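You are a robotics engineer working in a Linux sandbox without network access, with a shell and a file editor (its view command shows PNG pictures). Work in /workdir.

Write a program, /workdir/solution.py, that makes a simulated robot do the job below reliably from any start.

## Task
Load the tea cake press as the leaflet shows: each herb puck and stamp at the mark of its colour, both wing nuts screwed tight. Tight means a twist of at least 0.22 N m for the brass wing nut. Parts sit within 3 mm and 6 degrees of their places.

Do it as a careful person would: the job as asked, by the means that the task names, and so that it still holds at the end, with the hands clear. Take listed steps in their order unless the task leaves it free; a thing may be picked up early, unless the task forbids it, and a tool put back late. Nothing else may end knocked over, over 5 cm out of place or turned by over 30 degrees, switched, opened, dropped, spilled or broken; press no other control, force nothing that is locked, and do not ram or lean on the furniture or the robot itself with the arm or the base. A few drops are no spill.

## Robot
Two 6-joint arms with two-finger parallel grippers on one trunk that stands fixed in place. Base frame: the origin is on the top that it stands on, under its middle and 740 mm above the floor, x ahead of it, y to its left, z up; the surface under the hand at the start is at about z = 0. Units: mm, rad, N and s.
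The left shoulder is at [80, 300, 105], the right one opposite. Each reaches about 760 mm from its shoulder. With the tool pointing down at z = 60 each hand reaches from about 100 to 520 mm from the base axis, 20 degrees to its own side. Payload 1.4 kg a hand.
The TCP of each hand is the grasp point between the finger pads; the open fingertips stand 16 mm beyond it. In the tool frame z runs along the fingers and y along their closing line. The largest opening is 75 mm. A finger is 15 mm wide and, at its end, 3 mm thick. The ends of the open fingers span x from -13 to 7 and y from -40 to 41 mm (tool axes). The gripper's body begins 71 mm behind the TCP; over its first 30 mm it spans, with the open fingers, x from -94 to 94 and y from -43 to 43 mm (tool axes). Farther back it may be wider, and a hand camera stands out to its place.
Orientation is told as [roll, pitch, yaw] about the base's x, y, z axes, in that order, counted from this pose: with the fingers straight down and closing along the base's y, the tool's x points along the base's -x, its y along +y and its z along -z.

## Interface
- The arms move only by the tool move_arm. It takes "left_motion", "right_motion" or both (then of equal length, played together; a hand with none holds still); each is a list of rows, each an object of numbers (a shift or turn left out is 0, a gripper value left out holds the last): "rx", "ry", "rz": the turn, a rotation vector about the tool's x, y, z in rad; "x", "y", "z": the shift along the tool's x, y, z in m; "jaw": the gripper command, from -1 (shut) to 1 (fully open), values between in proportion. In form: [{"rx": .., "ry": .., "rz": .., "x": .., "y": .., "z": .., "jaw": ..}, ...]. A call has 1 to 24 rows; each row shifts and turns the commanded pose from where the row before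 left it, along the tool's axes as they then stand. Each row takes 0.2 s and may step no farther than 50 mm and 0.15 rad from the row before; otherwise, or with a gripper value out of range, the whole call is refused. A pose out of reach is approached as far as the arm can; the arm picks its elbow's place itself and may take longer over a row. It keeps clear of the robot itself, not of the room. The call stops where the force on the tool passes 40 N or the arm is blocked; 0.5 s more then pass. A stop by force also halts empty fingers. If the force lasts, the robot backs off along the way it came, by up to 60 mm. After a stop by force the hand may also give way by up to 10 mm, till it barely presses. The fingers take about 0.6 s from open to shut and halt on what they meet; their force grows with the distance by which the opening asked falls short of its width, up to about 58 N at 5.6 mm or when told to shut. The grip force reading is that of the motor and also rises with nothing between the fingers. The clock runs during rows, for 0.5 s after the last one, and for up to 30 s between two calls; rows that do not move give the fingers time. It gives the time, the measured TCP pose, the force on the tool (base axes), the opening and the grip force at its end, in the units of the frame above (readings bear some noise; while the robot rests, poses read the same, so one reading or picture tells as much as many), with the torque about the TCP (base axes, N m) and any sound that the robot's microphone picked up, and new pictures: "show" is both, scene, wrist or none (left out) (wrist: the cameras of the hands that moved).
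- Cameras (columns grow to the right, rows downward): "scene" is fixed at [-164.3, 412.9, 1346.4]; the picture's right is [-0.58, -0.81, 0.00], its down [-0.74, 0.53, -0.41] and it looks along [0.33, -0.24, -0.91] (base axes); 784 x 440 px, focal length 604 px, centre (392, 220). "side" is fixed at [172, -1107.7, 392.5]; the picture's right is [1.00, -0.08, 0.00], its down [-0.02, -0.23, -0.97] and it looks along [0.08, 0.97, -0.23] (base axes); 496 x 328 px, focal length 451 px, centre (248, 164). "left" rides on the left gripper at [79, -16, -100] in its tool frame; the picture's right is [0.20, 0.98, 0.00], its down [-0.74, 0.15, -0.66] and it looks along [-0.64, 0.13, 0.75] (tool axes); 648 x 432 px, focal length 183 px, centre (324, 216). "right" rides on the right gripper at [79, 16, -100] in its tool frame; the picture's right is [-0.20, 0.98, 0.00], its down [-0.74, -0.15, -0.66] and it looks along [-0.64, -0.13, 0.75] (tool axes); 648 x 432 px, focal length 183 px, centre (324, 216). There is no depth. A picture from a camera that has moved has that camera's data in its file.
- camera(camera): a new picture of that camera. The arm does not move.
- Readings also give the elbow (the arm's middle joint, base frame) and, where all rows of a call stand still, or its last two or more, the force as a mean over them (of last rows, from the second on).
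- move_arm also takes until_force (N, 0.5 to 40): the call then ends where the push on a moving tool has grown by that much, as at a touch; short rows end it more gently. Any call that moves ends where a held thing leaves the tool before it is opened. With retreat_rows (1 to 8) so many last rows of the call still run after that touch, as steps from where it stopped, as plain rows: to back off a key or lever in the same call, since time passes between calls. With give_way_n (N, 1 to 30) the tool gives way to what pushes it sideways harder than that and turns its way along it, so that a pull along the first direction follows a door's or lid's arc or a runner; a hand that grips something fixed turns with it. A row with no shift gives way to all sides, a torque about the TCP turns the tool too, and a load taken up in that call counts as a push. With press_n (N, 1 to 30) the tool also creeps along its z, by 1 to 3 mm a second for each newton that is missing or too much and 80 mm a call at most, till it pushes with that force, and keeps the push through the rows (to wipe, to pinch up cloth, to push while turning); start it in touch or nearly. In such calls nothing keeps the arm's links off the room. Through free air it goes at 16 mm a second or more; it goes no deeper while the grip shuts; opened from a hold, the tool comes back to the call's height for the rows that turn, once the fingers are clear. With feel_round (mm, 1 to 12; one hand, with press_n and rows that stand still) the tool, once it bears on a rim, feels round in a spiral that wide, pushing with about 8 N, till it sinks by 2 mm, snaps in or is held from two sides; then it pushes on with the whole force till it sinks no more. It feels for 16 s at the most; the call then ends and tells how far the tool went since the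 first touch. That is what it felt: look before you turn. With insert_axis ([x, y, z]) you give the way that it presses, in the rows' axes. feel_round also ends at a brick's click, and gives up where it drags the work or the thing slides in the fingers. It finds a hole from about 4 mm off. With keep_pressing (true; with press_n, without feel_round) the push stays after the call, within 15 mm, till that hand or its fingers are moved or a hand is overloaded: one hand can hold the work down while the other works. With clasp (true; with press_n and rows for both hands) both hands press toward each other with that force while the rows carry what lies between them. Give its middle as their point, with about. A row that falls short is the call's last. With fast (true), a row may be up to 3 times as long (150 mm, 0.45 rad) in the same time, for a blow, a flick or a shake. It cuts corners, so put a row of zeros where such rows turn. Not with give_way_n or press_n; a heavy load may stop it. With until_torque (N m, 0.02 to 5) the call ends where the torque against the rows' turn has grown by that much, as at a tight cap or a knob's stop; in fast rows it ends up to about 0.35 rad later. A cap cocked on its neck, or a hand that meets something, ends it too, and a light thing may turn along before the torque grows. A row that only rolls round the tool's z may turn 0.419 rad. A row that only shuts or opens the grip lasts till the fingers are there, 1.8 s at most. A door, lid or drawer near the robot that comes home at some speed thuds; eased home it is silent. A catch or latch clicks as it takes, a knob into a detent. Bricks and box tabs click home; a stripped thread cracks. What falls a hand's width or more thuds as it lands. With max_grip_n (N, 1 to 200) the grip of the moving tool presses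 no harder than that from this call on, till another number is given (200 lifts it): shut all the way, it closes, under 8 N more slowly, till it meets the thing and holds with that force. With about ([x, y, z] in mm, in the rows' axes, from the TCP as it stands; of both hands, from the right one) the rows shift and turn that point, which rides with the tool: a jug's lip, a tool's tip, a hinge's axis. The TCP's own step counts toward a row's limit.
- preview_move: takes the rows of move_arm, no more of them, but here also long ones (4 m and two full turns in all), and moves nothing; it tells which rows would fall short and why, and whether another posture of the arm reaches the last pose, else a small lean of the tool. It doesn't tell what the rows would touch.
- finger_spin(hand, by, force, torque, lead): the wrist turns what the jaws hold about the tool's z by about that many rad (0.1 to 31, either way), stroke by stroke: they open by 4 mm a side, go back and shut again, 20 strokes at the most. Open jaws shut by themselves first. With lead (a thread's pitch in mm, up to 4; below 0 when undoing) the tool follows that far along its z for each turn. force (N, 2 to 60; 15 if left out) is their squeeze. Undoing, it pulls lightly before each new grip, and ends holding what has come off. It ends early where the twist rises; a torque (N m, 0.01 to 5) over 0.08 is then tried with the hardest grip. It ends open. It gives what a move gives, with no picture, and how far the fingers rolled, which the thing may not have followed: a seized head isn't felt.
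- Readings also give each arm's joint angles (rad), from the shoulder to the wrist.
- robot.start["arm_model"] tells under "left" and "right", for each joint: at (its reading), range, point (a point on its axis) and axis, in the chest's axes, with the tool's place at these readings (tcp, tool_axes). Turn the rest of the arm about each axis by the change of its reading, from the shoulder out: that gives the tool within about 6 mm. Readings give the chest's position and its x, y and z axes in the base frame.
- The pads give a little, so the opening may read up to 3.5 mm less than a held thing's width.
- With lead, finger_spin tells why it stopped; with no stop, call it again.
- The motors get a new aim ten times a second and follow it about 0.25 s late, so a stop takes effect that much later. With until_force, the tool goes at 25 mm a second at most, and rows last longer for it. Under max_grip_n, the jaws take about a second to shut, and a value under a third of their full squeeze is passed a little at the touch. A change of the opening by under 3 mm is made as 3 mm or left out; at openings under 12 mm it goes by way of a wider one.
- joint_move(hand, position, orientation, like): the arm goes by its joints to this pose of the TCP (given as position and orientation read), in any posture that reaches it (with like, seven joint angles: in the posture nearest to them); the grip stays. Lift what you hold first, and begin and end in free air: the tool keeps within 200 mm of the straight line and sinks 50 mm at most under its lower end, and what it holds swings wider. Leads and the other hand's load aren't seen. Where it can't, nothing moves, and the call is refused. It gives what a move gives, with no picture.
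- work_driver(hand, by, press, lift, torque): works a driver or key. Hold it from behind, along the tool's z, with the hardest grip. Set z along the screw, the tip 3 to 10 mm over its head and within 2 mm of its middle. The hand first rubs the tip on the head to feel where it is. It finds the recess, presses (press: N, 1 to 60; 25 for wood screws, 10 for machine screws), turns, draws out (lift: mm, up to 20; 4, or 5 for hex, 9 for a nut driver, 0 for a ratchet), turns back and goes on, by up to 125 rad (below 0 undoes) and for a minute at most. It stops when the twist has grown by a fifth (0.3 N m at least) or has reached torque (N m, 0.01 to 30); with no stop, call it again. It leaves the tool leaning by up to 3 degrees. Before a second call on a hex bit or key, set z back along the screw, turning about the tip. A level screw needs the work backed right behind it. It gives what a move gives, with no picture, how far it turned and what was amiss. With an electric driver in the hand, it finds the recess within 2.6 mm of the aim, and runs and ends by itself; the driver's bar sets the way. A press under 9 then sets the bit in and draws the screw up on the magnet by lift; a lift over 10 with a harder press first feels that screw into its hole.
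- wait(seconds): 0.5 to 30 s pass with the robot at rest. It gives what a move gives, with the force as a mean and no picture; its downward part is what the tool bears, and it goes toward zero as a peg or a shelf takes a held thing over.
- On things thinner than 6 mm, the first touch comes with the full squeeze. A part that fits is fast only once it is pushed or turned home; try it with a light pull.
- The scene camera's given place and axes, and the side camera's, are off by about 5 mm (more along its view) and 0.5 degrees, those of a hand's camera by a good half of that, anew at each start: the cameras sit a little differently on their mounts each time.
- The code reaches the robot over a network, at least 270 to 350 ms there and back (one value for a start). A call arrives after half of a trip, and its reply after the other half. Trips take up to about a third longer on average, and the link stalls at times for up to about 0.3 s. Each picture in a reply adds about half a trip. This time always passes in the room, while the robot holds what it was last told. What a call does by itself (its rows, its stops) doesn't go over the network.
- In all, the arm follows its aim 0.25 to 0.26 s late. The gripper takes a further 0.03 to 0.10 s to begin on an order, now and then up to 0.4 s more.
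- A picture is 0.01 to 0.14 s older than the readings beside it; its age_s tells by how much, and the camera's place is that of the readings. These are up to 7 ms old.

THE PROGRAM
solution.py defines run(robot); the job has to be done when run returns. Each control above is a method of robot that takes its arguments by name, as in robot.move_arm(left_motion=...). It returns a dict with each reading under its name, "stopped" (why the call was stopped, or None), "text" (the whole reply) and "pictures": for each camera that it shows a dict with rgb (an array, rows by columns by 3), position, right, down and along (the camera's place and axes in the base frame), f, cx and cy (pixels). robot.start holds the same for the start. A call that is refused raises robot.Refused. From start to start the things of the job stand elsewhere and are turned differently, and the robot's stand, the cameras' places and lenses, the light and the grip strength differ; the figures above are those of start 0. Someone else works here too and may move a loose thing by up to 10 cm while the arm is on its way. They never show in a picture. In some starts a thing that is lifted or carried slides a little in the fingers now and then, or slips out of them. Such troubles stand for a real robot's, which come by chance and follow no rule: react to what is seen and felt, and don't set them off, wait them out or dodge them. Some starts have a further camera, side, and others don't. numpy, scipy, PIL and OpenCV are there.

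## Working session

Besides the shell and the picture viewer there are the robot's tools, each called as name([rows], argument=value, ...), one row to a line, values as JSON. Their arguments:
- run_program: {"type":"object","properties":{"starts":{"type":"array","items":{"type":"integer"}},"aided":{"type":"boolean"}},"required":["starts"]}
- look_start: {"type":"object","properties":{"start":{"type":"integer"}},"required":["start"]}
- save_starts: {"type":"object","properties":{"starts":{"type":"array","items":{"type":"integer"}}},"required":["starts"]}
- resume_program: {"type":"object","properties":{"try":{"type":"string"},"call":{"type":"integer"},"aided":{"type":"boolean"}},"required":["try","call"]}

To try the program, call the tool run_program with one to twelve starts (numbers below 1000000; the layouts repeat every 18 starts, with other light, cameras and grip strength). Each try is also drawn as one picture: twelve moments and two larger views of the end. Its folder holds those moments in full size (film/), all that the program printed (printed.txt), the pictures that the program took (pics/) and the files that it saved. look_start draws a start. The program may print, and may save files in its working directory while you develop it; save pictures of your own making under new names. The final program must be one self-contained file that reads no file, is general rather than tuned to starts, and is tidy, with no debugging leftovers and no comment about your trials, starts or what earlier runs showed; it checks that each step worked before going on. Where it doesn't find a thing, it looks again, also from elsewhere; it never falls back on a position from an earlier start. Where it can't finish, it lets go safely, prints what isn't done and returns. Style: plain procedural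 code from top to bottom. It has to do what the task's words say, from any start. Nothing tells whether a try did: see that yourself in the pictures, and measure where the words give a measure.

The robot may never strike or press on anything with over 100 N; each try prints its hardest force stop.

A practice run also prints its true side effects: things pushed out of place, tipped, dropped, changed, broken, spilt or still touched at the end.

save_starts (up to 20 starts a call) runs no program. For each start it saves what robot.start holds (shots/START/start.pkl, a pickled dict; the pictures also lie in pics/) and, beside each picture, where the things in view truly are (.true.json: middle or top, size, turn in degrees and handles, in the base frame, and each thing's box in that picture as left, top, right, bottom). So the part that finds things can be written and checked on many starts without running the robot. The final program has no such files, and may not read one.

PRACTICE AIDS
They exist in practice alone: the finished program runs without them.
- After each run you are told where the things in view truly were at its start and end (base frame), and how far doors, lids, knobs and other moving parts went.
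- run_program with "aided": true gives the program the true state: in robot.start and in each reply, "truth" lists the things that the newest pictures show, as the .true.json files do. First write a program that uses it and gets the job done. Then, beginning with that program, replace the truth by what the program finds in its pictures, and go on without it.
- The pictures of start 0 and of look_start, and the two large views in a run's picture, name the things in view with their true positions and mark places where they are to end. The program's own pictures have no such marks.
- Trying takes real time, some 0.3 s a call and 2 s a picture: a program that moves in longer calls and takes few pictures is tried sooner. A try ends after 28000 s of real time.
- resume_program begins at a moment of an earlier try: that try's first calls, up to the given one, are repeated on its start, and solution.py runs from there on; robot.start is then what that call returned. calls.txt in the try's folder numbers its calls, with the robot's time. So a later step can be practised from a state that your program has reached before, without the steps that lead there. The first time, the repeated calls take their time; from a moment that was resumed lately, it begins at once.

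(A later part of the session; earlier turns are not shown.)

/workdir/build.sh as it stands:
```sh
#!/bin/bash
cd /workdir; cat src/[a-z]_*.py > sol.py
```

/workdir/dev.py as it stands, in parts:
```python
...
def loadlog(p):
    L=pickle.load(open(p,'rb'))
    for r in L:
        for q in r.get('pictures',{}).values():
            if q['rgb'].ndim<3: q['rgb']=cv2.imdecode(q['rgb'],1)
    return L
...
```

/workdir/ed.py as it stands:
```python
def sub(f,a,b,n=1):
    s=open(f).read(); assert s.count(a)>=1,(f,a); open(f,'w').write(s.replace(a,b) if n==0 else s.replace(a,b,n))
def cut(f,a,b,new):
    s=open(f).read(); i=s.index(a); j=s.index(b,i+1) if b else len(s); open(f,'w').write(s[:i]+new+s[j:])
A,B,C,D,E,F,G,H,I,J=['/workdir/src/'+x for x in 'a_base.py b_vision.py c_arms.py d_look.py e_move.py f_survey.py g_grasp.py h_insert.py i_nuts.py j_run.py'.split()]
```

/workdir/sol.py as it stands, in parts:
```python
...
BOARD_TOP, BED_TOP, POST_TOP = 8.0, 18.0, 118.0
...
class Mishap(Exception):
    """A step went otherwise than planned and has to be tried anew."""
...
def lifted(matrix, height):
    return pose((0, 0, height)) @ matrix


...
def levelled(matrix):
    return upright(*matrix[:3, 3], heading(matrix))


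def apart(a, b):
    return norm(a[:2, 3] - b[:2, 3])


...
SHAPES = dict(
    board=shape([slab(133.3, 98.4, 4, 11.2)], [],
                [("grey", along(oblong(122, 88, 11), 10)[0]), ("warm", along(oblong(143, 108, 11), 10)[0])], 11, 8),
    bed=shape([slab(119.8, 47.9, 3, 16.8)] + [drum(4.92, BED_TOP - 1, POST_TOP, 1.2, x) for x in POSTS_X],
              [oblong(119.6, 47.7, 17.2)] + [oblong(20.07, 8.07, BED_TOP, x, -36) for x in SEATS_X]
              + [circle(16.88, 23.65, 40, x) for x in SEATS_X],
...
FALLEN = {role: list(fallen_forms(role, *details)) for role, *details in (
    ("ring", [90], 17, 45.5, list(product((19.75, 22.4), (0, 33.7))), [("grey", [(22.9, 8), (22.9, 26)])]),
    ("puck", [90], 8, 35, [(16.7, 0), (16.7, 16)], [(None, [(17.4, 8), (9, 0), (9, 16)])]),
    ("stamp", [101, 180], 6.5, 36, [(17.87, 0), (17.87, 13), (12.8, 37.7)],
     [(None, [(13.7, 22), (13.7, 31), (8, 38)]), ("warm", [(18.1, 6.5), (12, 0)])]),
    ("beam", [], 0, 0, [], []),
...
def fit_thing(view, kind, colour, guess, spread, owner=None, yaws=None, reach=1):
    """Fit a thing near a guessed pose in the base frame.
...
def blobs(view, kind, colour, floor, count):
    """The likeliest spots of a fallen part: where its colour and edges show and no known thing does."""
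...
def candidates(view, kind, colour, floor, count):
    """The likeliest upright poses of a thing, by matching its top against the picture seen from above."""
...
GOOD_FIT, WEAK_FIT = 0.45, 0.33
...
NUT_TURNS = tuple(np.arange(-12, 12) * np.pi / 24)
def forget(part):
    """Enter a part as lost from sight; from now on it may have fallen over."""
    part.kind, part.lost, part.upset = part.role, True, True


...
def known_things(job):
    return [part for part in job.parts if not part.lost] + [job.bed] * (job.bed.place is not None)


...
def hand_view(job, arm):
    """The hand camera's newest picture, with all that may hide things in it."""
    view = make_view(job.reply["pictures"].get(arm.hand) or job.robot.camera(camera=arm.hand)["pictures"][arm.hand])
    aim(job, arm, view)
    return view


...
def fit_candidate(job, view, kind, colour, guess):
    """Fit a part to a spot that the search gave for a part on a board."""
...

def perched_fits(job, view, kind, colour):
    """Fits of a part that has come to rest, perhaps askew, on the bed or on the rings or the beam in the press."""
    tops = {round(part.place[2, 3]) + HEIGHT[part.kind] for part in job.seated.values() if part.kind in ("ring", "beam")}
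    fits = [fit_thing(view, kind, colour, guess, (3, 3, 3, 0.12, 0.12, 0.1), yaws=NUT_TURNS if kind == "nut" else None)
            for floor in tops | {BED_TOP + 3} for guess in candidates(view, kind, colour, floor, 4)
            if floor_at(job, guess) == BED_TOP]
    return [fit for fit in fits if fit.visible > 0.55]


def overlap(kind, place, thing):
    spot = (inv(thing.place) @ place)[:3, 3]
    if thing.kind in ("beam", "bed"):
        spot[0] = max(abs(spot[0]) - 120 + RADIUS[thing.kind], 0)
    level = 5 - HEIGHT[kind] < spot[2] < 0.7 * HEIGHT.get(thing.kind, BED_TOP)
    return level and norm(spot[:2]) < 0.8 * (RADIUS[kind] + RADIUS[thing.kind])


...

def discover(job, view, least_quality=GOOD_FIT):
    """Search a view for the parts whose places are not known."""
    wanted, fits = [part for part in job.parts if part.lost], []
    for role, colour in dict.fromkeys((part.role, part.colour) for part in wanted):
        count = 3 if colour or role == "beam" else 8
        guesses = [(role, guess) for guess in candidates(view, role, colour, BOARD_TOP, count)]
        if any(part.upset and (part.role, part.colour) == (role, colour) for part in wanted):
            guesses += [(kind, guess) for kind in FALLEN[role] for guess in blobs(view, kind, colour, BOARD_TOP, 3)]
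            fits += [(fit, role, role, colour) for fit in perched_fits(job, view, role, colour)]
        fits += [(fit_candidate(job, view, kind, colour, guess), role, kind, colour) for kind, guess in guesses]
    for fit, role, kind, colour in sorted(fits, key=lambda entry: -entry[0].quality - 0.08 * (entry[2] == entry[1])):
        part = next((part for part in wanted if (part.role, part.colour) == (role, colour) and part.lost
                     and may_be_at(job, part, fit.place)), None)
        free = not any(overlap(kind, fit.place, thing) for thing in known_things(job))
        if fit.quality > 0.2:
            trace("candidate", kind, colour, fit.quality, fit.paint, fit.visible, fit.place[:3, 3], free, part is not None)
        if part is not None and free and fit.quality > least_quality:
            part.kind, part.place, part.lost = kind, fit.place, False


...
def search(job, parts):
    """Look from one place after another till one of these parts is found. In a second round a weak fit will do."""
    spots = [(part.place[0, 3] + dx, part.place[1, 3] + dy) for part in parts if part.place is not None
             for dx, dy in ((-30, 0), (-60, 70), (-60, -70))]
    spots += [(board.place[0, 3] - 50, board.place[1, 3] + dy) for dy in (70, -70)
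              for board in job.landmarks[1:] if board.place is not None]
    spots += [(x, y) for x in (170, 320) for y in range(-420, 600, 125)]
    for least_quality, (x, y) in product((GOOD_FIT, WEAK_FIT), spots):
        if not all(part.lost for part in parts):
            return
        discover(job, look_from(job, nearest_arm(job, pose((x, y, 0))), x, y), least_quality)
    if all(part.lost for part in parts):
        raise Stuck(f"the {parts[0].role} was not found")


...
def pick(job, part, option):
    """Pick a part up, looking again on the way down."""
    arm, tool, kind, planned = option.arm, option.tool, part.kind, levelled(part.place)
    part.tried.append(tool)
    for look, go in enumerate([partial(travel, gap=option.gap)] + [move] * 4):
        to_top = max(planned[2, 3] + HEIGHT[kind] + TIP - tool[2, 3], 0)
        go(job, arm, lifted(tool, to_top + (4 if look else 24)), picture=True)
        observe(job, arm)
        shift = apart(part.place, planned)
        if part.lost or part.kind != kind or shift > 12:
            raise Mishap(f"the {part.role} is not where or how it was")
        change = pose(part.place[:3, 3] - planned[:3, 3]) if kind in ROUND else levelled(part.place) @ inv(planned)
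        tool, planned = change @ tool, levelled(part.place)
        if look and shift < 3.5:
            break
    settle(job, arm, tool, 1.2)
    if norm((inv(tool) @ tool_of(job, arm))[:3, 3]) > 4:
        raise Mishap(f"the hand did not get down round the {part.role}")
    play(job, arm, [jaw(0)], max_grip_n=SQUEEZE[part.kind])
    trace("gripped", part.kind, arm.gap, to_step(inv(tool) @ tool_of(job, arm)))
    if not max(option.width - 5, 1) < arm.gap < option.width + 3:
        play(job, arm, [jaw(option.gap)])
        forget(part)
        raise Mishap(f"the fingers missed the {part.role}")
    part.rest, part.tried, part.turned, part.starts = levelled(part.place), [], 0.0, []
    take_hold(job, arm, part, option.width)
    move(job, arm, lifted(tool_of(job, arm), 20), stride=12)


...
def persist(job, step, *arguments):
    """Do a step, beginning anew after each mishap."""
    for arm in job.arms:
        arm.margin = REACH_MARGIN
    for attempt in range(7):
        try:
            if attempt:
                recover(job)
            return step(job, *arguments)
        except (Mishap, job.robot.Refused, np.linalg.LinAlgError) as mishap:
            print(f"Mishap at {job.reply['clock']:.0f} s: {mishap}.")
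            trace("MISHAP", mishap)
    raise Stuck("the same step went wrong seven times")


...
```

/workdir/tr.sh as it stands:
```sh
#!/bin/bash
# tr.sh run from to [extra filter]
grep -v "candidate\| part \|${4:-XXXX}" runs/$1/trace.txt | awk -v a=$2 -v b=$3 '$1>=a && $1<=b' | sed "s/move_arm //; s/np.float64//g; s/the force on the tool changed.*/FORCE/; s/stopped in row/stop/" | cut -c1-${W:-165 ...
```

View /workdir/v/a.png

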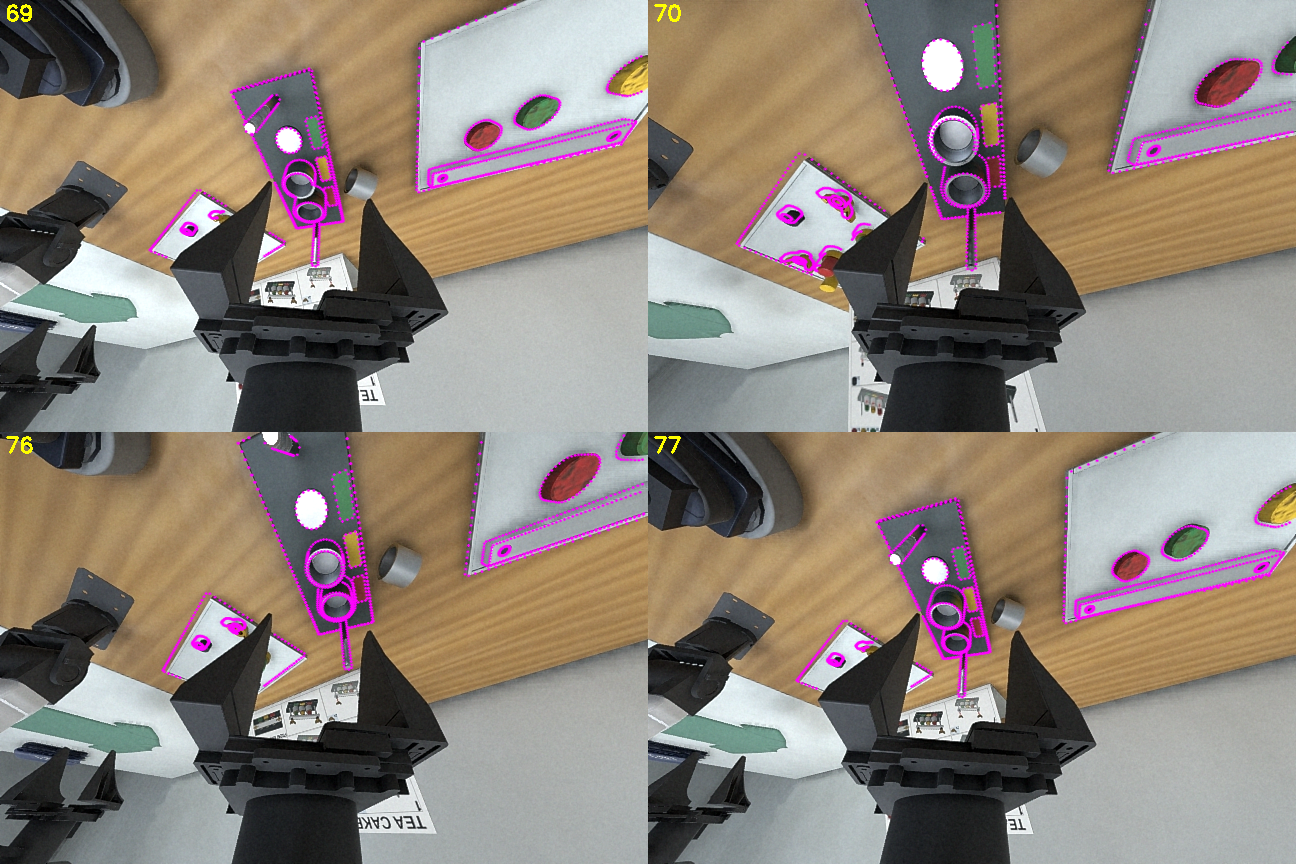

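```bash
cd /workdir && cat > t_b.py <<'E'
"""t_b.py run role colour x y calls... : rank of the true spot among the blobs"""
import sys,pickle,cv2,sol
from sol import *
from dev import *
run,role,colour,x,y=sys.argv[1:6]; colour=None if colour=='-' else colour; T=np.array([float(x),float(y)])
L=loadlog(f'runs/{run}/log.pkl'); by={r['call'][0]:r for r in L}
for n in map(int,sys.argv[6:]):
    r=by[n]; job=pickle.loads(by[n+1]['job']); job.reply=r
    arm=[a for a in job.arms if a.hand in r['pictures']][0]
    for p in job.parts:
        if (p.role,p.colour)==(role,colour) and p.upset and not p.seated: forget(p)
    v=hand_view(job,arm)
    for kind in FALLEN[role]:
        out=[]
        for i,g in enumerate(blobs(v,kind,colour,BOARD_TOP,12)):
            f=fit_candidate(job,v,kind,colour,g)
            out.append(f"{'*' if norm(g[:2,3]-T)<25 else ''}({g[0,3]:.0f},{g[1,3]:.0f}) q{f.quality:.2f}")
        print(n,kind[-12:],' '.join(out))
E
python t_b.py 048_start5 ring - 300 155 69 70 76 77 85 89 90; cat x_slip.py; grep -n "DROP" runs/048_start*/trace.txt
```

```text
69 y 90 degrees (352,256) q0.32 (190,106) q0.00 (340,278) q0.10 (308,343) q0.09 (328,251) q0.30 *(305,153) q0.67 (348,333) q0.12 (300,301) q0.07 (352,301) q0.13 (302,368) q0.10 (365,278) q0.17 (315,281) q0.12
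70 y 90 degrees (350,250) q0.32 (218,-165) q0.21 (338,273) q0.13 (192,108) q0.00 (330,235) q0.09 (218,-77) q0.14 (252,-75) q0.15 *(308,153) q0.50 (352,323) q0.15 (355,225) q0.14 (312,280) q0.16 (350,295) q0.13
76 y 90 degrees (352,254) q0.25 (190,106) q0.00 (340,276) q0.12 (332,239) q0.25 *(308,154) q0.68 (210,-79) q0.39 (358,229) q0.07 (315,284) q0.18 (350,301) q0.14 (348,326) q0.07 (368,274) q0.19 (318,-64) q0.12
77 y 90 degrees (350,260) q0.33 (190,105) q0.08 (335,280) q0.11 (308,343) q0.09 (348,335) q0.16 *(305,155) q0.68 (330,245) q0.32 (298,318) q0.14 (300,368) q0.09 (308,293) q0.14 (350,300) q0.11 (355,235) q0.21
85 y 90 degrees (350,255) q0.28 (338,278) q0.13 (190,108) q0.00 (330,240) q0.16 *(308,155) q0.65 (312,285) q0.19 (355,230) q0.09 (298,305) q0.08 (310,335) q0.25 (345,303) q0.21 (362,278) q0.14 (305,243) q0.21
89 y 90 degrees (352,254) q0.33 (338,274) q0.14 (190,107) q0.00 (332,239) q0.23 *(308,154) q0.66 (315,287) q0.19 (350,297) q0.14 (202,-81) q0.48 (358,229) q0.08 (350,322) q0.19 (368,274) q0.21 (312,-63) q0.18
90 y 90 degrees (350,260) q0.32 (190,105) q0.00 (335,280) q0.09 (308,343) q0.17 (328,248) q0.28 (345,335) q0.14 (298,308) q0.14 *(305,155) q0.66 (300,368) q0.11 (350,300) q0.12 (352,235) q0.29 (310,285) q0.12
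"""development only: lets parts fall on the later part of their way"""
import sys
sys.path.insert(0,'/workdir')
import devrun,sol,dev
from sol import *
def body(job):
    rng=np.random.default_rng(int(sum(job.reply['left_position'])*100)); real_play,real_insert=sol.play,sol.insert; state=dict(armed=False); done=set()
    def play(job,arm,rows,picture=False,**o):
        if state['armed'] and arm.part is not None:
            state['armed']=False; k=max(int(len(rows)*rng.uniform(0.45,0.95)),1); real_play(job,arm,rows[:k])
            part=arm.part; arm.part=None; real_play(job,arm,[jaw(arm.gap+8),{}]); arm.part=part
            p=apply(inv(job.bed.place),(tool_of(job,arm)@arm.grip)[:3,3]); print('DROP',part.kind,p.round(),end=' '); sol.trace('DROP',part.kind,p); lose(job,arm)
        return real_play(job,arm,rows,picture,**o)
    def insert(job,arm,index):
        key=(arm.part.kind,index); state['armed']=key not in done and rng.random()<dict(puck=0.15,beam=0.15).get(key[0],0.35); done.add(key)
        return real_insert(job,arm,index)
    sol.play,sol.insert=play,insert
    steps=list_steps()[:13]+[('nut 1',load,('nut',0)),('nut 2',load,('nut',1))]
    try:
        for name,f,a in steps:
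            sol.trace('STEP',name,job.reply['clock']); persist(job,f,*a)
        print('all in')
    except Stuck as e: print('STUCK',name,e)
    finally: sol.play,sol.insert=real_play,real_insert
def run(robot): devrun.main(robot,body)
runs/048_start0/trace.txt:95:23 DROP ring [-28.1 14.8 136.9]
runs/048_start1/trace.txt:170:42 DROP ring [-7.0 -146.2 72.7]
runs/048_start1/trace.txt:347:98 DROP stamp [-54.8 53.9 69.1]
runs/048_start1/trace.txt:640:197 DROP collar [-47.1 62.5 153.5]
runs/048_start1/trace.txt:755:245 DROP nut [39.7 73.0 152.3]
runs/048_start3/trace.txt:692:219 DROP nut [-76.0 -110.5 152.3]
runs/048_start3/trace.txt:768:249 DROP nut [50.3 -41.8 152.4]
runs/048_start4/trace.txt:211:58 DROP puck [56.8 -22.3 148.8]
runs/048_start5/trace.txt:59:16 DROP ring [12.3 -170.6 114.9]
runs/048_start5/trace.txt:119:38 DROP ring [-28.9 -104.8 73.3]
runs/048_start5/trace.txt:217:67 DROP ring [23.0 -56.2 72.2]
runs/048_start6/trace.txt:106:30 DROP ring [-126.9 -253.7 72.4]
runs/048_start7/trace.txt:168:48 DROP puck [-30.0 15.9 82.4]
runs/048_start7/trace.txt:282:86 DROP puck [80.8 58.5 124.3]
runs/048_start7/trace.txt:362:111 DROP stamp [-49.4 -17.1 69.3]
runs/048_start7/trace.txt:673:224 DROP collar [32.2 -150.3 151.6]
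```

```bash
cd /workdir && ./tr.sh 048_start0 23 60 landmark | cut -c1-120 | head -50; python t_b.py 048_start0 ring - 464 113 25 26 27 28 29 30 31 32 33 34 35 36 37 38 39 40 41 42 43 44 45 46 47 2>&1 | grep -o "^[0-9]* \|\*([0-9,-]*) q[0-9.]*" | tr '\n' ' '
```

```text
23 > left 2  [366.7 154.6 168.9] F [2.2 -2.0 1.5] Mz -0.01 gap 52.20 0.10 
23 DROP ring [-28.1 14.8 136.9]
23 MISHAP the ring slipped out of the fingers
24 > left 5  [337.6 154.5 170.1] F [1.5 -0.4 1.4] Mz 0.00 gap 75.00 0.10 
25 > left 5  [307.2 218.7 169.2] F [2.8 -0.6 -0.1] Mz 0.03 gap 75.00 0.10 
26 plans 0.36
27 > left 9  [256.2 341.9 84.4] F [-0.2 -0.6 1.4] Mz 0.03 gap 63.60 0.10 
28 > left 2  [256.3 341.3 62.0] F [0.2 0.5 0.4] Mz 0.02 gap 63.60 0.10 
28 form {'ring tilted by 90 degrees': (0.22)}
29 > left 2  [254.6 339.6 41.5] F [-0.2 0.3 0.8] Mz -0.02 gap 63.60 0.10 
30 > left 1  [253.8 339.2 40.9] F [0.2 0.3 -1.0] Mz -0.03 gap 63.60 0.00 
31 > left 1  [255.6 340.7 41.1] F [-2.8 -1.7 -0.2] Mz -0.03 gap 63.60 0.10 
32 > left 1 {'max_grip_n': 35} [256.1 340.6 41.3] F [0.1 -0.5 0.1] Mz 0.04 gap 44.00 35.00 
32 gripped ring 44.00 [-0.8 -0.3 -0.1 | 0.1 -0.0 -0.3]
33 > left 2  [256.1 340.2 60.4] F [-0.4 0.7 -3.2] Mz -0.05 gap 44.00 35.00 
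34 > left 19  [357.7 125.4 70.7] F [0.1 -0.4 -1.1] Mz 0.01 gap 44.00 33.90 
34 held ring 0.46 0.23 0.85 [0.0 0.1 0.4 | 0.1 -0.1 0.0]
34 slid ring 0.46 [0.0 0.1 0.4 | 0.1 -0.1 0.0] 0.00
34 ERR [1.0 1.8 19.2 | -0.1 -0.3 0.5]
35 > left 2  [355.3 124.7 60.9] F [1.0 -0.8 -0.6] Mz 0.01 gap 44.00 34.10 
35 held ring 0.51 0.26 0.85 [-0.1 0.1 0.4 | 0.1 0.1 -0.1]
35 ERR [-0.9 0.8 9.3 | -0.2 0.4 0.2]
36 > left 2  [354.9 123.2 61.9] F [-1.2 1.0 -1.7] Mz -0.02 gap 44.00 34.20 
36 held ring 0.47 0.26 0.85 [-0.2 0.0 0.5 | 0.1 -0.0 -0.1]
36 slid ring 0.47 [-0.2 0.0 0.5 | 0.1 -0.0 -0.1] 0.00
36 ERR [0.1 -0.4 10.2 | 0.1 0.2 -0.3]
37 > left 3 {'until_force': 12} [355.1 123.0 51.3] F [4.4 -2.4 6.0] Mz 0.03 gap 44.00 34.20 
37 held ring 0.48 0.23 0.75 [-0.1 0.2 0.4 | 0.1 -0.1 -0.1]
37 slid ring 0.48 [-0.1 0.2 0.4 | 0.1 -0.1 -0.1] 0.00
37 ERR [0.2 -0.3 0.2 | 0.3 -0.3 -0.3]
37 inserted 0.40 0.22 [0.0 0.0 0.0]
38 > left 1  [354.0 123.9 50.1] F [0.4 -0.8 0.3] Mz -0.02 gap 53.00 0.00 
39 > left 3  [353.7 125.7 80.8] F [3.0 -1.9 0.2] Mz -0.01 gap 53.00 0.00 
39 sits ring 0.71 0.73 [0.5 0.2 -0.3 | 0.5 -0.0 -0.0]
39 STEP placing ring 3 89.50
40 > left 20  [184.6 454.3 172.3] F [0.7 -0.3 0.4] Mz 0.01 gap 53.00 0.10 
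41 > right 7  [244.1 -94.2 172.8] F [-0.1 0.5 -0.7] Mz 0.02 gap 75.00 0.10 
42 > left 5  [250.3 491.2 172.2] F [-3.4 -2.5 -2.4] Mz -0.01 gap 75.00 0.00 
43 > right 9  [253.3 -240.0 172.8] F [-0.1 0.0 -1.5] Mz -0.02 gap 75.00 0.10 
44 > left 9  [252.2 361.4 170.7] F [1.5 0.8 0.6] Mz 0.01 gap 75.00 0.00 
45 > right 15  [175.6 -443.8 170.6] F [0.3 -0.2 2.0] Mz -0.01 gap 75.00 0.00 
46 > right 13  [240.1 -293.2 172.0] F [0.9 0.6 0.6] Mz -0.04 gap 75.00 0.10 
47 > right 13  [175.7 -161.0 172.0] F [0.8 1.1 0.7] Mz 0.00 gap 75.00 0.00 
48 > right 6  [172.1 -33.1 173.8] F [-0.2 -2.0 -1.1] Mz -0.01 gap 75.00 0.00 
49 > right 24  [189.1 -482.1 173.0] F [1.1 -0.9 0.1] Mz 0.04 gap 75.00 0.00 
50 > left 17  [166.4 89.3 172.3] F [-1.3 1.0 -0.9] Mz -0.03 gap 75.00 0.00 
51 > left 7  [189.5 193.5 171.5] F [1.7 -0.4 0.8] Mz -0.02 gap 75.00 0.20 
52 > left 13  [219.8 341.9 170.5] F [-0.5 -0.2 -0.6] Mz 0.03 gap 75.00 0.00 
53 > left 11  [163.6 443.9 173.5] F [-0.3 -1.6 -1.4] Mz 0.02 gap 75.00 0.00 
54 > left 6  [171.3 565.6 172.5] F [-0.1 -2.1 -1.0] Mz -0.05 gap 75.00 0.00 
25  *(475,126) q0.25       
```

```bash
cd /workdir && cat src/c_arms.py src/e_move.py
```

```text
# ---------------------------------------------------------------- the arms and their errors

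JOINTS = [0, 1, 3, 4, 5, 6]
REACH_MARGIN, STRETCHED_ELBOW = 0.015, 0.4
OFFSET_SPREAD = np.radians([0.8, 0.8, 0.8, 2.4, 2.4, 2.4])
PLAY_SPREAD = np.radians([0.25, 0.2, 0.25, 0.35, 0.3, 0.3])
STAND_SPREAD = np.array([9, 7, 4, 0.008, 0.008, 0.005])
MOUNT_SPREAD = np.array([2.5, 2.5, 2.5, 0.005, 0.005, 0.005])


def read_pose(reply, hand):
    roll, pitch, yaw = reply[hand + "_orientation"]
    return pose(reply[hand + "_position"], (0, 0, yaw)) @ pose(rotation=(0, pitch, 0)) \
        @ pose(rotation=(roll, 0, 0)) @ FINGERS_DOWN


def make_arm(start, hand, slots):
    """An arm's geometry and state. offsets, play, stand and mount are its slots in the filter."""
    model, chest = start["arm_model"][hand], np.array(start["chest position"])
    points, axes = np.array(model["point"])[JOINTS] + chest, np.array(model["axis"])[JOINTS]
    axes /= norm(axes, axis=1, keepdims=True)
    twists = np.zeros((6, 4, 4))
    twists[:, :3, :3], twists[:, :3, 3] = np.cross(np.eye(3), axes[:, None]), np.cross(points, axes)
    tool = read_pose(start, hand)
    angles = np.array(start[hand + "_joint angles"])[JOINTS]
    return SimpleNamespace(hand=hand, points=points, axes=axes, twists=twists, at=angles, tool=tool,
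                           limits=np.array(model["range"])[JOINTS], foot=pose((*points[0, :2], 0)),
                           camera=inv(tool) @ make_view(start["pictures"][hand]).camera,
                           offsets=slots[0], play=slots[1], stand=slots[2], mount=slots[3],
                           angles=angles, read=tool, gap=start[hand + "_finger_gap"], part=None, grip=None,
                           first_grip=None, slid_grip=None, width=None, margin=REACH_MARGIN)


def forward(arm, angles):
    """The tool's poses and Jacobians for rows of joint angles."""
    turned = (np.atleast_2d(angles) - arm.at)[:, :, None, None]
    joints = np.eye(4) + np.sin(turned) * arm.twists + (1 - np.cos(turned)) * (arm.twists @ arm.twists)
    frames = [joints[:, 0]]
    for k in range(1, 6):
        frames.append(frames[-1] @ joints[:, k])
    tools, frames = frames[-1] @ arm.tool, np.stack(frames, axis=1)
    axes = (frames[..., :3, :3] @ arm.axes[..., None])[..., 0]
    points = (frames[..., :3, :3] @ arm.points[..., None])[..., 0] + frames[..., :3, 3]
    return tools, np.concatenate([np.cross(axes, tools[:, None, :3, 3] - points), axes], axis=2).transpose(0, 2, 1)


def bearing(arm, places):
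    """The direction from the arm's foot to poses."""
    return np.arctan2(places[..., 1, 3] - arm.foot[1, 3], places[..., 0, 3] - arm.foot[0, 3])


def inverse(arm, tools):
    """Joint angles for tool poses; a pose out of reach gives NaN."""
    tools = np.reshape(tools, (-1, 4, 4))
    angles = np.tile([0.0, 0.2, 1.1, 1.3, 1.57, 0.0], (len(tools), 1))
    angles[:, 0] = arm.axes[0, 2] * bearing(arm, tools)
    angles[:, 5] = arm.axes[5, 2] * wrap(np.arctan2(-tools[:, 1, 0], -tools[:, 0, 0]) - bearing(arm, tools))
    scale = np.array([1, 1, 1, 200, 200, 200])[:, None]
    for _ in range(14):
        now, slopes = forward(arm, angles)
        twist = np.cross(now[:, :3, :3], tools[:, :3, :3], axis=1).sum(axis=2) / 2
        misses, slopes = np.c_[tools[:, :3, 3] - now[:, :3, 3], twist][..., None] * scale, slopes * scale
        if np.abs(misses).max() < 0.01:
            break
        across = slopes.transpose(0, 2, 1)
        steps = np.linalg.solve(across @ slopes + 30 * np.eye(6), across @ misses)[..., 0]
        angles += steps * 0.5 / np.maximum(np.abs(steps).max(axis=1, keepdims=True), 0.5)
    return np.where(np.abs(misses).max(axis=1) < 0.5, angles, np.nan)


def make_part(role, colour):
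    """A part's state. Its kind is its role unless it has fallen over, which it may have once it is upset.
    rest is where it was picked up; tried lists the failed grips; turned and starts follow a nut down its thread."""
    return SimpleNamespace(role=role, kind=role, colour=colour, place=None, lost=True, upset=False, seated=False,
                           rest=None, tried=[], turned=0.0, starts=[])


def make_job(robot):
    """The state of the job. guess and doubt are the mean and the covariance of the Kalman filter:
    each arm's joint offsets, joint play, stand and camera mount, then x, y and yaw of each landmark."""
    parts = [make_part(role, colour)
             for role, colours in (("ring", [None] * 3), ("puck", COLOURS), ("stamp", COLOURS), ("beam", [None]),
                                   ("collar", [None] * 2), ("nut", [None] * 2)) for colour in colours]
    landmarks = [SimpleNamespace(kind=kind, colour=None, place=None, slot=48 + 3 * i + np.arange(3), missed=True,
                                 sighted=False)
                 for i, kind in enumerate(("bed", "board", "board"))]
    spread = np.r_[np.tile(np.r_[OFFSET_SPREAD, PLAY_SPREAD, STAND_SPREAD, MOUNT_SPREAD], 2), np.ones(9)]
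    return SimpleNamespace(robot=robot, reply=robot.start, parts=parts, landmarks=landmarks, bed=landmarks[0],
                           arms=[make_arm(robot.start, *each) for each in zip(HANDS, np.arange(48).reshape(2, 4, 6))],
                           seated={}, marks=np.zeros((3, 3)), guess=np.zeros(len(spread)), doubt=np.diag(spread ** 2))


def other_arm(job, arm):
    return job.arms[arm is job.arms[0]]


def known_landmarks(job):
    return [landmark for landmark in job.landmarks if landmark.place is not None]


def joint_error(job, arm):
    return job.guess[arm.offsets] + job.guess[arm.play]


def stand_of(job, arm):
    return arm.foot @ from_step(job.guess[arm.stand]) @ inv(arm.foot)


def tools_at(job, arm, angles):
    """Where the tool truly is at rows of joint readings, as far as the filter knows."""
    return stand_of(job, arm) @ forward(arm, angles + joint_error(job, arm))[0]


def tool_of(job, arm):
    return tools_at(job, arm, arm.angles)[0]


def angles_for(job, arm, tools):
    """The joint readings that put the tool at true poses, and the room that they leave
    to the ends of their ranges and to a stretched elbow."""
    angles = inverse(arm, inv(stand_of(job, arm)) @ tools) - joint_error(job, arm)
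    rooms = np.c_[angles - arm.limits[:, 0], arm.limits[:, 1] - angles, (angles[:, 2] - STRETCHED_ELBOW) / 2]
    return angles, np.nan_to_num(rooms.min(axis=1), nan=-1)


def mount_of(job, arm):
    return arm.camera @ from_step(job.guess[arm.mount])


def note(job, reply):
    """Take in a reply's readings. What is known of a joint's play fades as the joint turns."""
    job.reply = reply
    for arm in job.arms:
        arm.read, arm.gap = read_pose(reply, arm.hand), reply[arm.hand + "_finger_gap"]
        angles = inverse(arm, arm.read)[0]
        if not norm(angles - np.array(reply[arm.hand + "_joint angles"])[JOINTS]) < 0.02:
            angles = np.array(reply[arm.hand + "_joint angles"])[JOINTS]
        kept = np.ones(len(job.guess))
        kept[arm.play] = np.exp(-np.abs(angles - arm.angles) / 0.3 - 0.05 * (np.abs(angles - arm.angles).max() > 0.001))
        job.guess, job.doubt = kept * job.guess, kept[:, None] * job.doubt * kept
        job.doubt[arm.play, arm.play] += (1 - kept[arm.play] ** 2) * PLAY_SPREAD ** 2
        arm.angles = angles


def carried(place, origin, twists):
    """The steps of a thing, in its own frame, that twists (shift at origin, turn) in the outer frame give it."""
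    back = place[:3, :3].T
    return np.vstack([back @ (twists[:3] + np.cross(twists[3:], place[:3, 3] - origin, axis=0)), back @ twists[3:]])


def mount_slopes(job, arm, place):
    """How a thing at this pose (tool frame) seems to step as the filter's values grow."""
    slopes = np.zeros((6, len(job.guess)))
    slopes[:, arm.mount] = -carried(inv(mount_of(job, arm)) @ place, np.zeros(3), np.eye(6))
    return slopes


def landmark_slopes(job, arm, landmark):
    tools, jacobians = forward(arm, arm.angles + joint_error(job, arm))
    place = inv(stand_of(job, arm)) @ landmark.place
    slopes = mount_slopes(job, arm, inv(tools[0]) @ place)
    slopes[:, arm.offsets] = slopes[:, arm.play] = -carried(place, tools[0, :3, 3], jacobians[0])
    slopes[:, arm.stand] = -carried(landmark.place, arm.foot[:3, 3], np.eye(6))
    slopes[:, landmark.slot] = carried(landmark.place, landmark.place[:3, 3], np.eye(6)[:, [0, 1, 5]])
    return slopes


def learn(job, slopes, spread, fit):
    """Update the filter by a fit that began at its prediction. Parts move along with the nearest landmark."""
    pull, information = job.doubt @ slopes.T, 0.3 * fit.information
    job.guess = job.guess + pull @ np.linalg.solve(spread, fit.step)
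    job.doubt = job.doubt - pull @ np.linalg.solve(np.eye(6) + information @ spread, information) @ pull.T
    job.doubt = (job.doubt + job.doubt.T) / 2
    known = known_landmarks(job)
    riders = [(part, min(known, key=lambda landmark: apart(landmark.place, part.place)))
              for part in job.parts if part.place is not None]
    for landmark in known:
        x, y, yaw = job.guess[landmark.slot]
        change = upright(x, y, 0, yaw) @ inv(landmark.place)
        for thing in [landmark] + [part for part, nearest in riders if nearest is landmark]:
            thing.place = change @ thing.place


def set_landmark(job, landmark, place):
    """Enter a landmark at a new place; what stands on it has gone along."""
    place = upright(*place[:2, 3], 0, heading(place))
    if landmark.place is not None:
        if landmark.kind == "board" and abs(wrap(heading(place) - heading(landmark.place))) > np.pi / 2:
            place = place @ upright(0, 0, 0, np.pi)
        for part in job.parts:
            if part.place is not None and stands_on(landmark, part.place[None, :3, 3])[0]:
                part.place = place @ inv(landmark.place) @ part.place
    landmark.place, landmark.missed = place, False
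    job.guess[landmark.slot] = *place[:2, 3], heading(place)
    job.doubt[landmark.slot], job.doubt[:, landmark.slot] = 0, 0
    job.doubt[landmark.slot, landmark.slot] = np.square((10, 10, 0.03))


def stands_on(landmark, points):
    half_size = (120, 48) if landmark.kind == "bed" else (133, 98)
    return (np.abs(apply(inv(landmark.place), points)[:, :2]) < half_size).all(axis=1)


# ---------------------------------------------------------------- moving

HIGH, LOW = 170.0, 105.0
HAND_CAMERA = slab(45, 45, -165, -78, 65)
ROBOT = np.vstack([circle(radius, z, 24, x, y)
                   for x, y, radius, top in ((0, 0, 65, 330), (60, 300, 55, 150), (60, -300, 55, 150))
                   for z in range(0, top, 25)])


def obstacles(job, but=None):
    """Points on everything that stands in the work area, but for one part."""
    things = [thing for thing in job.parts + job.landmarks
              if thing.place is not None and thing is not but and not in_hand(job, thing)]
    return np.vstack([apply(thing.place, SHAPES[thing.kind].hull) for thing in things] + [np.zeros((0, 3))])


def distance_to(solids, places, points):
    """For each pose of the solids, about how far they stay from the points."""
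    nearest = np.full(len(places), 60.0)
    for i, place in enumerate(places):
        local = apply(inv(place), points[np.abs(points[:, :2] - place[:2, 3]).max(axis=1) < 170])
        for body in solids:
            nearest[i] = (local @ body.planes[:, :3].T + body.planes[:, 3]).max(axis=1).min(initial=nearest[i])
    return nearest


def clearance(tools, points, gap, travel=0):
    return distance_to(gripper_solids(round(gap), travel) + [HAND_CAMERA], tools, points)


def landmark_points(job):
    return np.vstack([apply(each.place, SHAPES[each.kind].hull) for each in known_landmarks(job)])


def front_edge(job):
    """The leaflet stands behind the bed and the boards; this is the x up to which the table is free."""
    return landmark_points(job)[:, 0].max()


def trespass(job, tools, gap):
    """How far the hand reaches below the floor under it, and past the plane in which the leaflet may lean."""
    corners = np.vstack([body.vertices for body in gripper_solids(round(gap)) + [HAND_CAMERA]])
    points = corners @ tools[:, :3, :3].transpose(0, 2, 1) + tools[:, None, :3, 3]
    floors = floor_under(job, points.reshape(-1, 3)).reshape(len(tools), -1)
    beyond = points[..., 0] - 0.3 * points[..., 2] - front_edge(job) - 20
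    return (floors - points[..., 2]).max(axis=1), beyond.max(axis=1)


def leaned(job, arm, tools):
    """Joint readings for the poses, each leaned outward about the pads as little as it takes to be in reach."""
    tools = np.array(tools).reshape(-1, 4, 4)
    for _ in range(25):
        angles, room = angles_for(job, arm, tools)
        if room.min() > arm.margin:
            return angles
        for i in np.flatnonzero(room <= arm.margin):
            direction, pads = bearing(arm, tools[i]), pose(apply(tools[i], (0, 0, PAD)))
            lean = min(arm.margin + 0.007 - room[i], 0.04) * np.array([np.sin(direction), -np.cos(direction), 0])
            tools[i] = pads @ pose(rotation=lean) @ inv(pads) @ tools[i]
    raise Mishap(f"the {arm.hand} arm cannot reach there")


def rows_through(arm, waypoints, stride, swing=0.14):
    """Rows that take the arm from where it is through joint readings."""
    path = [arm.angles]
    for end in waypoints:
        samples = forward(arm, np.linspace(path[-1], end, 7))[0]
        steps = np.array([to_step(inv(a) @ b) for a, b in zip(samples, samples[1:])])
        count = int(6 * max(norm(steps[:, :3], axis=1).max() / stride, norm(steps[:, 3:], axis=1).max() / swing)) + 1
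        path += list(np.linspace(path[-1], end, count + 1)[1:])
    tools = [arm.read, *forward(arm, np.array(path[1:]))[0]]
    steps = [to_step(inv(a) @ b) / (1000, 1000, 1000, 1, 1, 1) for a, b in zip(tools, tools[1:])]
    return [dict(zip(("x", "y", "z", "rx", "ry", "rz"), step.tolist())) for step in steps]


def back_into_range(job, arm):
    """An arm follows no rows while a joint is past the end of its range; lift the hand out of that by the joints."""
    arm.margin = min(arm.margin + 0.02, 0.055)
    if ((arm.angles < arm.limits[:, 0]) | (arm.angles > arm.limits[:, 1])).any():
        if arm.part is None:
            loosen(job, arm)
        goal = forward(arm, leaned(job, arm, lifted(tool_of(job, arm), 20)))[0][0] @ FINGERS_DOWN
        orientation = np.array([np.arctan2(goal[2, 1], goal[2, 2]), -np.arcsin(goal[2, 0]), heading(goal)])
        note(job, job.robot.joint_move(hand=arm.hand, position=goal[:3, 3].tolist(), orientation=orientation.tolist()))


def loosen(job, arm):
    """Open the fingers a little if they squeeze something."""
    if job.reply[arm.hand + "_grasp_force"] > 3:
        note(job, job.robot.move_arm(**{arm.hand + "_motion": [jaw(arm.gap + 12)]}))


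def lose(job, arm):
    part, arm.part = arm.part, None
    x, y = (tool_of(job, arm) @ arm.grip)[:2, 3]
    part.place = upright(x, y, BOARD_TOP, heading(tool_of(job, arm)))
    forget(part)
    raise Mishap(f"the {part.kind} slipped out of the fingers")


def play(job, arm, rows, picture=False, **options):
    """Send rows to an arm. Tells why the arm stopped early, if it did."""
    rows = rows + [{}] * picture
    while rows:
        batch, rows = rows[:24], rows[24:]
        show = "wrist" if picture and not rows else "none"
        note(job, job.robot.move_arm(**{arm.hand + "_motion": batch}, show=show, **options))
        stopped = job.reply["stopped"] or ("out of reach" if "out of reach" in job.reply["text"] else None)
        if arm.part is not None and ("left the tool" in (stopped or "") or arm.gap < max(arm.width - 7, 1)):
            lose(job, arm)
        if stopped == "out of reach":
            back_into_range(job, arm)
        if stopped:
            return stopped
    return None


def jaw(gap):
    return dict(jaw=float(np.clip(2 * gap / FULL_GAP - 1, -1, 1)))


def line(a, b, spacing=30.0):
    """Poses along the straight way from a to b."""
    step = to_step(inv(a) @ b)
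    count = int(max(norm(step[:3]) / spacing, norm(step[3:]) / 0.25)) + 1
    return np.array([a @ from_step(step * (i + 1) / count) for i in range(count)])


def move(job, arm, goal, picture=False, stride=40.0, **options):
    """Go straight to a true pose."""
    rows = rows_through(arm, leaned(job, arm, line(tool_of(job, arm), goal)), stride)
    return play(job, arm, rows, picture, **options)


def climb(arm, tool, height):
    """Poses from this one up to a height. Close to its foot, an arm gets up there only farther out."""
    offset, rise = tool[:2, 3] - arm.foot[:2, 3], max(height - tool[2, 3], 0)
    ups = np.linspace(0, rise, int(rise / 30) + 2)
    outs = (ups > 0) * np.maximum((60 + 70 * ramp(tool[2, 3] + ups, 90, HIGH)) / norm(offset) - 1, 0)
    return [pose((*out * offset, up)) @ tool for out, up in zip(outs, ups)]


def crossing(job, arm, start, end, height):
    """Joint readings that swing the hand from over one pose to over another."""
    ends = leaned(job, arm, [climb(arm, tool, height)[-1] for tool in (start, end)])
    tools = tools_at(job, arm, np.linspace(*ends, int(np.abs(ends[1] - ends[0]).max() / 0.2) + 2))
    tools[:, 2, 3] = np.linspace(tools[0, 2, 3], tools[-1, 2, 3], len(tools))
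    return leaned(job, arm, tools)


def travel(job, arm, goal, picture=False, gap=None):
    """Rise, swing over at the lowest height that clears everything, and come down to a true pose."""
    make_way(job, arm, goal)
    start, points = tool_of(job, arm), np.vstack([obstacles(job), ROBOT])
    for height in np.linspace(LOW, HIGH, 4) if job.bed.sighted else [HIGH]:
        over = crossing(job, arm, start, goal, height)
        tools = tools_at(job, arm, np.vstack([np.linspace(a, b, 4) for a, b in zip(over, over[1:])]))
        room = clearance(tools, points, max(arm.gap, gap or 0)).min()
        if arm.part is not None:
            room = min(room, distance_to(SHAPES[arm.part.kind].solids, tools @ arm.grip, points).min())
        if room > 16:
            break
    rise, fall = leaned(job, arm, climb(arm, start, height)[1:]), leaned(job, arm, climb(arm, goal, height)[-2::-1])
    rows = rows_through(arm, np.vstack([rise, over[1:], fall]), 32 if arm.part else 45)
    if gap is not None:
        rows[len(rise) - 1].update(jaw(gap))
    stopped = play(job, arm, rows, picture)
    if stopped:
        raise Mishap(f"the {arm.hand} arm was stopped on its way ({stopped})")


def allowed(job, arm, tool):
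    """Whether the robot lets the hand come down to a pose and a little aside of it; near its own body it may not."""
    if apart(tool, arm.foot) > 260 and norm(tool[:2, 3]) > 220:
        return True
    try:
        down = leaned(job, arm, climb(arm, tool, HIGH)[-2::-1] + [pose(shift) @ tool for shift in circle(3, 0, 4)])
        over = crossing(job, arm, tool_of(job, arm), tool, HIGH)[::-2][::-1]
        rows = rows_through(arm, np.vstack([over, down]), 1000, 3)
        verdict = job.robot.preview_move(**{arm.hand + "_motion": rows})["text"]
        return "fall short" not in verdict or "meet the other arm" in verdict
    except (Mishap, job.robot.Refused):
        return False


def facing(arm, x, y, z, twist=0.0):
    """The pose with the fingers down at a point, turned away from the arm's foot."""
    return upright(x, y, z, bearing(arm, pose((x, y, z))) + twist) @ FINGERS_DOWN


def park(job, arm):
    goal = facing(arm, 190, 1.55 * arm.foot[1, 3], HIGH)
    if apart(tool_of(job, arm), goal) > 30:
        travel(job, arm, goal)


def make_way(job, arm, goal):
    """Take the other hand aside if this one is going near it."""
    other = other_arm(job, arm)
    if np.sign(arm.foot[1, 3]) * (goal[1, 3] - tool_of(job, other)[1, 3]) < 280:
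        park(job, other)
```

```bash
cd /workdir && mkdir -p v/src_v3 && cp src/*.py v/src_v3/ && python - <<'E'
from ed import *
cut(D,'def perched_fits','def overlap','''def perched_fits(job, view, kind, colour):
    """Fits of a part that has come to rest, perhaps askew, on the bed, the beam or the rings."""
    bearers = [(round(thing.place[2, 3] + SHAPES[thing.kind].top), thing) for thing in known_things(job)
               if thing.kind in ("bed", "beam", "ring") and thing.kind != kind]
    fits = [fit_thing(view, kind, colour, guess, (3, 3, 3, 0.12, 0.12, 0.1), yaws=NUT_TURNS if kind == "nut" else None)
            for floor in {top for top, _ in bearers} for guess in candidates(view, kind, colour, floor + 2, 4)
            if any(top == floor and overlap(kind, lifted(guess, -14), thing) for top, thing in bearers)]
    return [fit for fit in fits if fit.visible > 0.55]


''')
sub(D,'''def discover(job, view, least_quality=GOOD_FIT):
    """Search a view for the parts whose places are not known."""
''','''def discover(job, view, lenient=False):
    """Search a view for the parts whose places are not known.
    Unless it is lenient, it takes a good fit, and a better one still where the hand has reached in vain."""
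''')
sub(D,'''            guesses += [(kind, guess) for kind in FALLEN[role] for guess in blobs(view, kind, colour, BOARD_TOP, 3)]''',
'''            guesses += [(kind, guess) for kind in FALLEN[role] for guess in blobs(view, kind, colour, BOARD_TOP, count)]''')
sub(D,'''        if part is not None and free and fit.quality > least_quality:''','''        if part is not None and free and fit.quality > (WEAK_FIT if lenient else GOOD_FIT + 0.2 * missed):''')
sub(D,'''        if fit.quality > 0.2:
''','''        missed = any(apart(fit.place, spot) < 15 for spot in job.misses)
        if fit.quality > 0.2:
''')
sub(F,'''    for least_quality, (x, y) in product((GOOD_FIT, WEAK_FIT), spots):''','''    for lenient, (x, y) in product((False, True), spots):''')
sub(F,'x, y), least_quality)','x, y), lenient)')
sub(G,'''        if part.lost or part.kind != kind or shift > 12:
''','''        if part.lost or part.kind != kind or shift > 12:
            job.misses += [planned] * (part.lost or shift > 30)
''')
sub(G,'''        forget(part)
        raise Mishap(f"the fingers missed''','''        forget(part)
        job.misses.append(planned)
        raise Mishap(f"the fingers missed''')
sub(G,'''    part.rest, part.tried, part.turned, part.starts = levelled(part.place), [], 0.0, []
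''','''    part.rest, part.tried, part.turned, part.starts, job.misses = levelled(part.place), [], 0.0, [], []
''')
sub(C,'''                           seated={}, marks=np.zeros((3, 3)), guess=np.zeros(len(spread)), doubt=np.diag(spread ** 2))''',
'''                           seated={}, misses=[], marks=np.zeros((3, 3)), guess=np.zeros(len(spread)),
                           doubt=np.diag(spread ** 2))''')
sub(C,'''    """The state of the job. guess and doubt are the mean and the covariance of the Kalman filter:
''','''    """The state of the job. misses lists where a hand has reached in vain, marks what was seen of the marks' colours.
    guess and doubt are the mean and the covariance of the Kalman filter:
''')
sub(J,'for attempt in range(7)','for attempt in range(10)')
sub(J,'seven times','ten times')
E
./build.sh; grep -n "least_quality\|discover(" sol.py; cat t_fp.py; awk 'length>120' sol.py
```

```text
967:def discover(job, view, lenient=False):
1022:        discover(job, view)
1266:            discover(job, view)
1279:        discover(job, look_from(job, nearest_arm(job, pose((x, y, 0))), x, y), lenient)
"""false finds on the press: a spare upset part of each kind is searched for in logged pictures of the press"""
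import sys,pickle,cv2,sol,glob,time
from sol import *
from dev import *
from multiprocessing import Pool
def one(run):
    cv2.setNumThreads(1)
    by={r['call'][0]:r for r in pickle.load(open(f'{run}/log.pkl','rb'))}; tr=open(run+'/trace.txt').read().split('\n'); out=[]
    ns=sorted({int(l.split()[0]) for l in tr if ' sits ' in l and int(l.split()[0]) in by}); ns=[n for n in ns if by[n]['pictures'] and all(a.part is None for a in pickle.loads(by[n+1]['job']).arms)]
    nn=[int(l.split()[0]) for l in tr if l.split()[1:2]==['nut']][3:15:8]
    for n in ns+nn:
        r=dict(by[n]); r['pictures']={k:dict(q,rgb=cv2.imdecode(q['rgb'],1)) for k,q in r['pictures'].items()}
        job=pickle.loads(by[n+1]['job']); job.reply=r
        arm=[a for a in job.arms if a.hand in r['pictures']][0]; v=hand_view(job,arm)
        nxt=[p for p in job.parts if not p.seated][:1]
        if not nxt: continue
        role=nxt[0].role; col=nxt[0].colour
        p=make_part(role,col); p.upset=True; p.place=job.bed.place; job.parts.append(p); log=[]; sol.trace=lambda *w: log.append(w)
        t=time.process_time(); discover(job,v,0.2); t=time.process_time()-t
        f=[w for w in log if w[0]=='candidate' and w[7] and w[8]]
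        out.append((run[5:],n,role,t,f[0][1:7] if f else None,apply(inv(job.bed.place),p.place[:3,3])))
    return out
with Pool(2) as p: R=sum(p.map(one,sorted(glob.glob(sys.argv[1])),1),[])
for r in R:
    if r[4] and r[4][2]>0.27: show(*r[:3],*r[4][:5],r[5])
print(len(R),np.mean([r[3] for r in R]))
            trace("candidate", kind, colour, fit.quality, fit.paint, fit.visible, fit.place[:3, 3], free, part is not None)
        trace("slid", part.kind, other.match, to_step(inv(tool @ arm.first_grip) @ other.place), other.rating - fit.rating)
        trace("nut", fits[-1].match, fits[-1].step, (inv(job.bed.place) @ fits[-1].place)[:3, 3], nut.turned / np.pi, depth_of(nut))
```

```bash
cd /workdir && python - <<'E'
s=open('t_fp.py').read()
s=s.replace("discover(job,v,0.2)","job.misses=[]; discover(job,v,True)").replace("r[4][2]>0.27","r[4][2]>0.33")
s=s.replace("if ' sits ' in l and","if (' sits ' in l or ' plans ' in l) and")
open('t_fp.py','w').write(s)
E
time python t_fp.py 'runs/046_start34[0-7]' | cut -c1-170
```

```text
046_start340 17 ring ring tilted by 90 degrees None 0.45 0.82 1.00 [-194.6 71.3 8.2]
046_start340 169 collar collar tilted by 90 degrees None 0.46 0.94 1.00 [-0.0 0.0 0.0]
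046_start341 166 collar collar tilted by 90 degrees None 0.37 0.77 1.00 [-117.9 35.2 18.1]
046_start344 22 ring ring tilted by 90 degrees None 0.54 0.76 0.98 [-102.8 28.4 16.2]
046_start344 121 beam beam None 0.39 1.00 0.92 [158.2 -276.5 9.4]
046_start344 164 collar collar tilted by 90 degrees None 0.46 0.96 0.99 [-102.4 40.9 18.1]
046_start345 17 ring ring tilted by 90 degrees None 0.38 0.93 1.00 [41.8 103.7 7.8]
046_start345 30 ring ring tilted by 90 degrees None 0.35 0.95 1.00 [52.6 104.1 8.1]
046_start345 82 puck puck green 0.46 0.77 0.76 [43.5 -2.2 55.1]
046_start345 140 collar collar tilted by 90 degrees None 0.39 0.65 1.00 [-82.5 91.1 0.1]
046_start346 35 ring ring tilted by 90 degrees None 0.46 0.89 1.00 [-52.9 -167.5 4.3]
046_start347 70 puck puck yellow 0.66 0.99 0.69 [0.0 -0.0 0.0]
046_start347 71 puck puck yellow 0.43 0.97 0.78 [0.0 0.0 0.0]
046_start347 72 puck puck yellow 0.59 1.00 0.73 [0.0 0.0 0.0]
046_start347 74 puck puck yellow 0.65 0.98 0.76 [0.0 0.0 0.0]
158 3.3689200955759486
real	4m36.637s
user	8m49.333s
sys	0m10.341s
```

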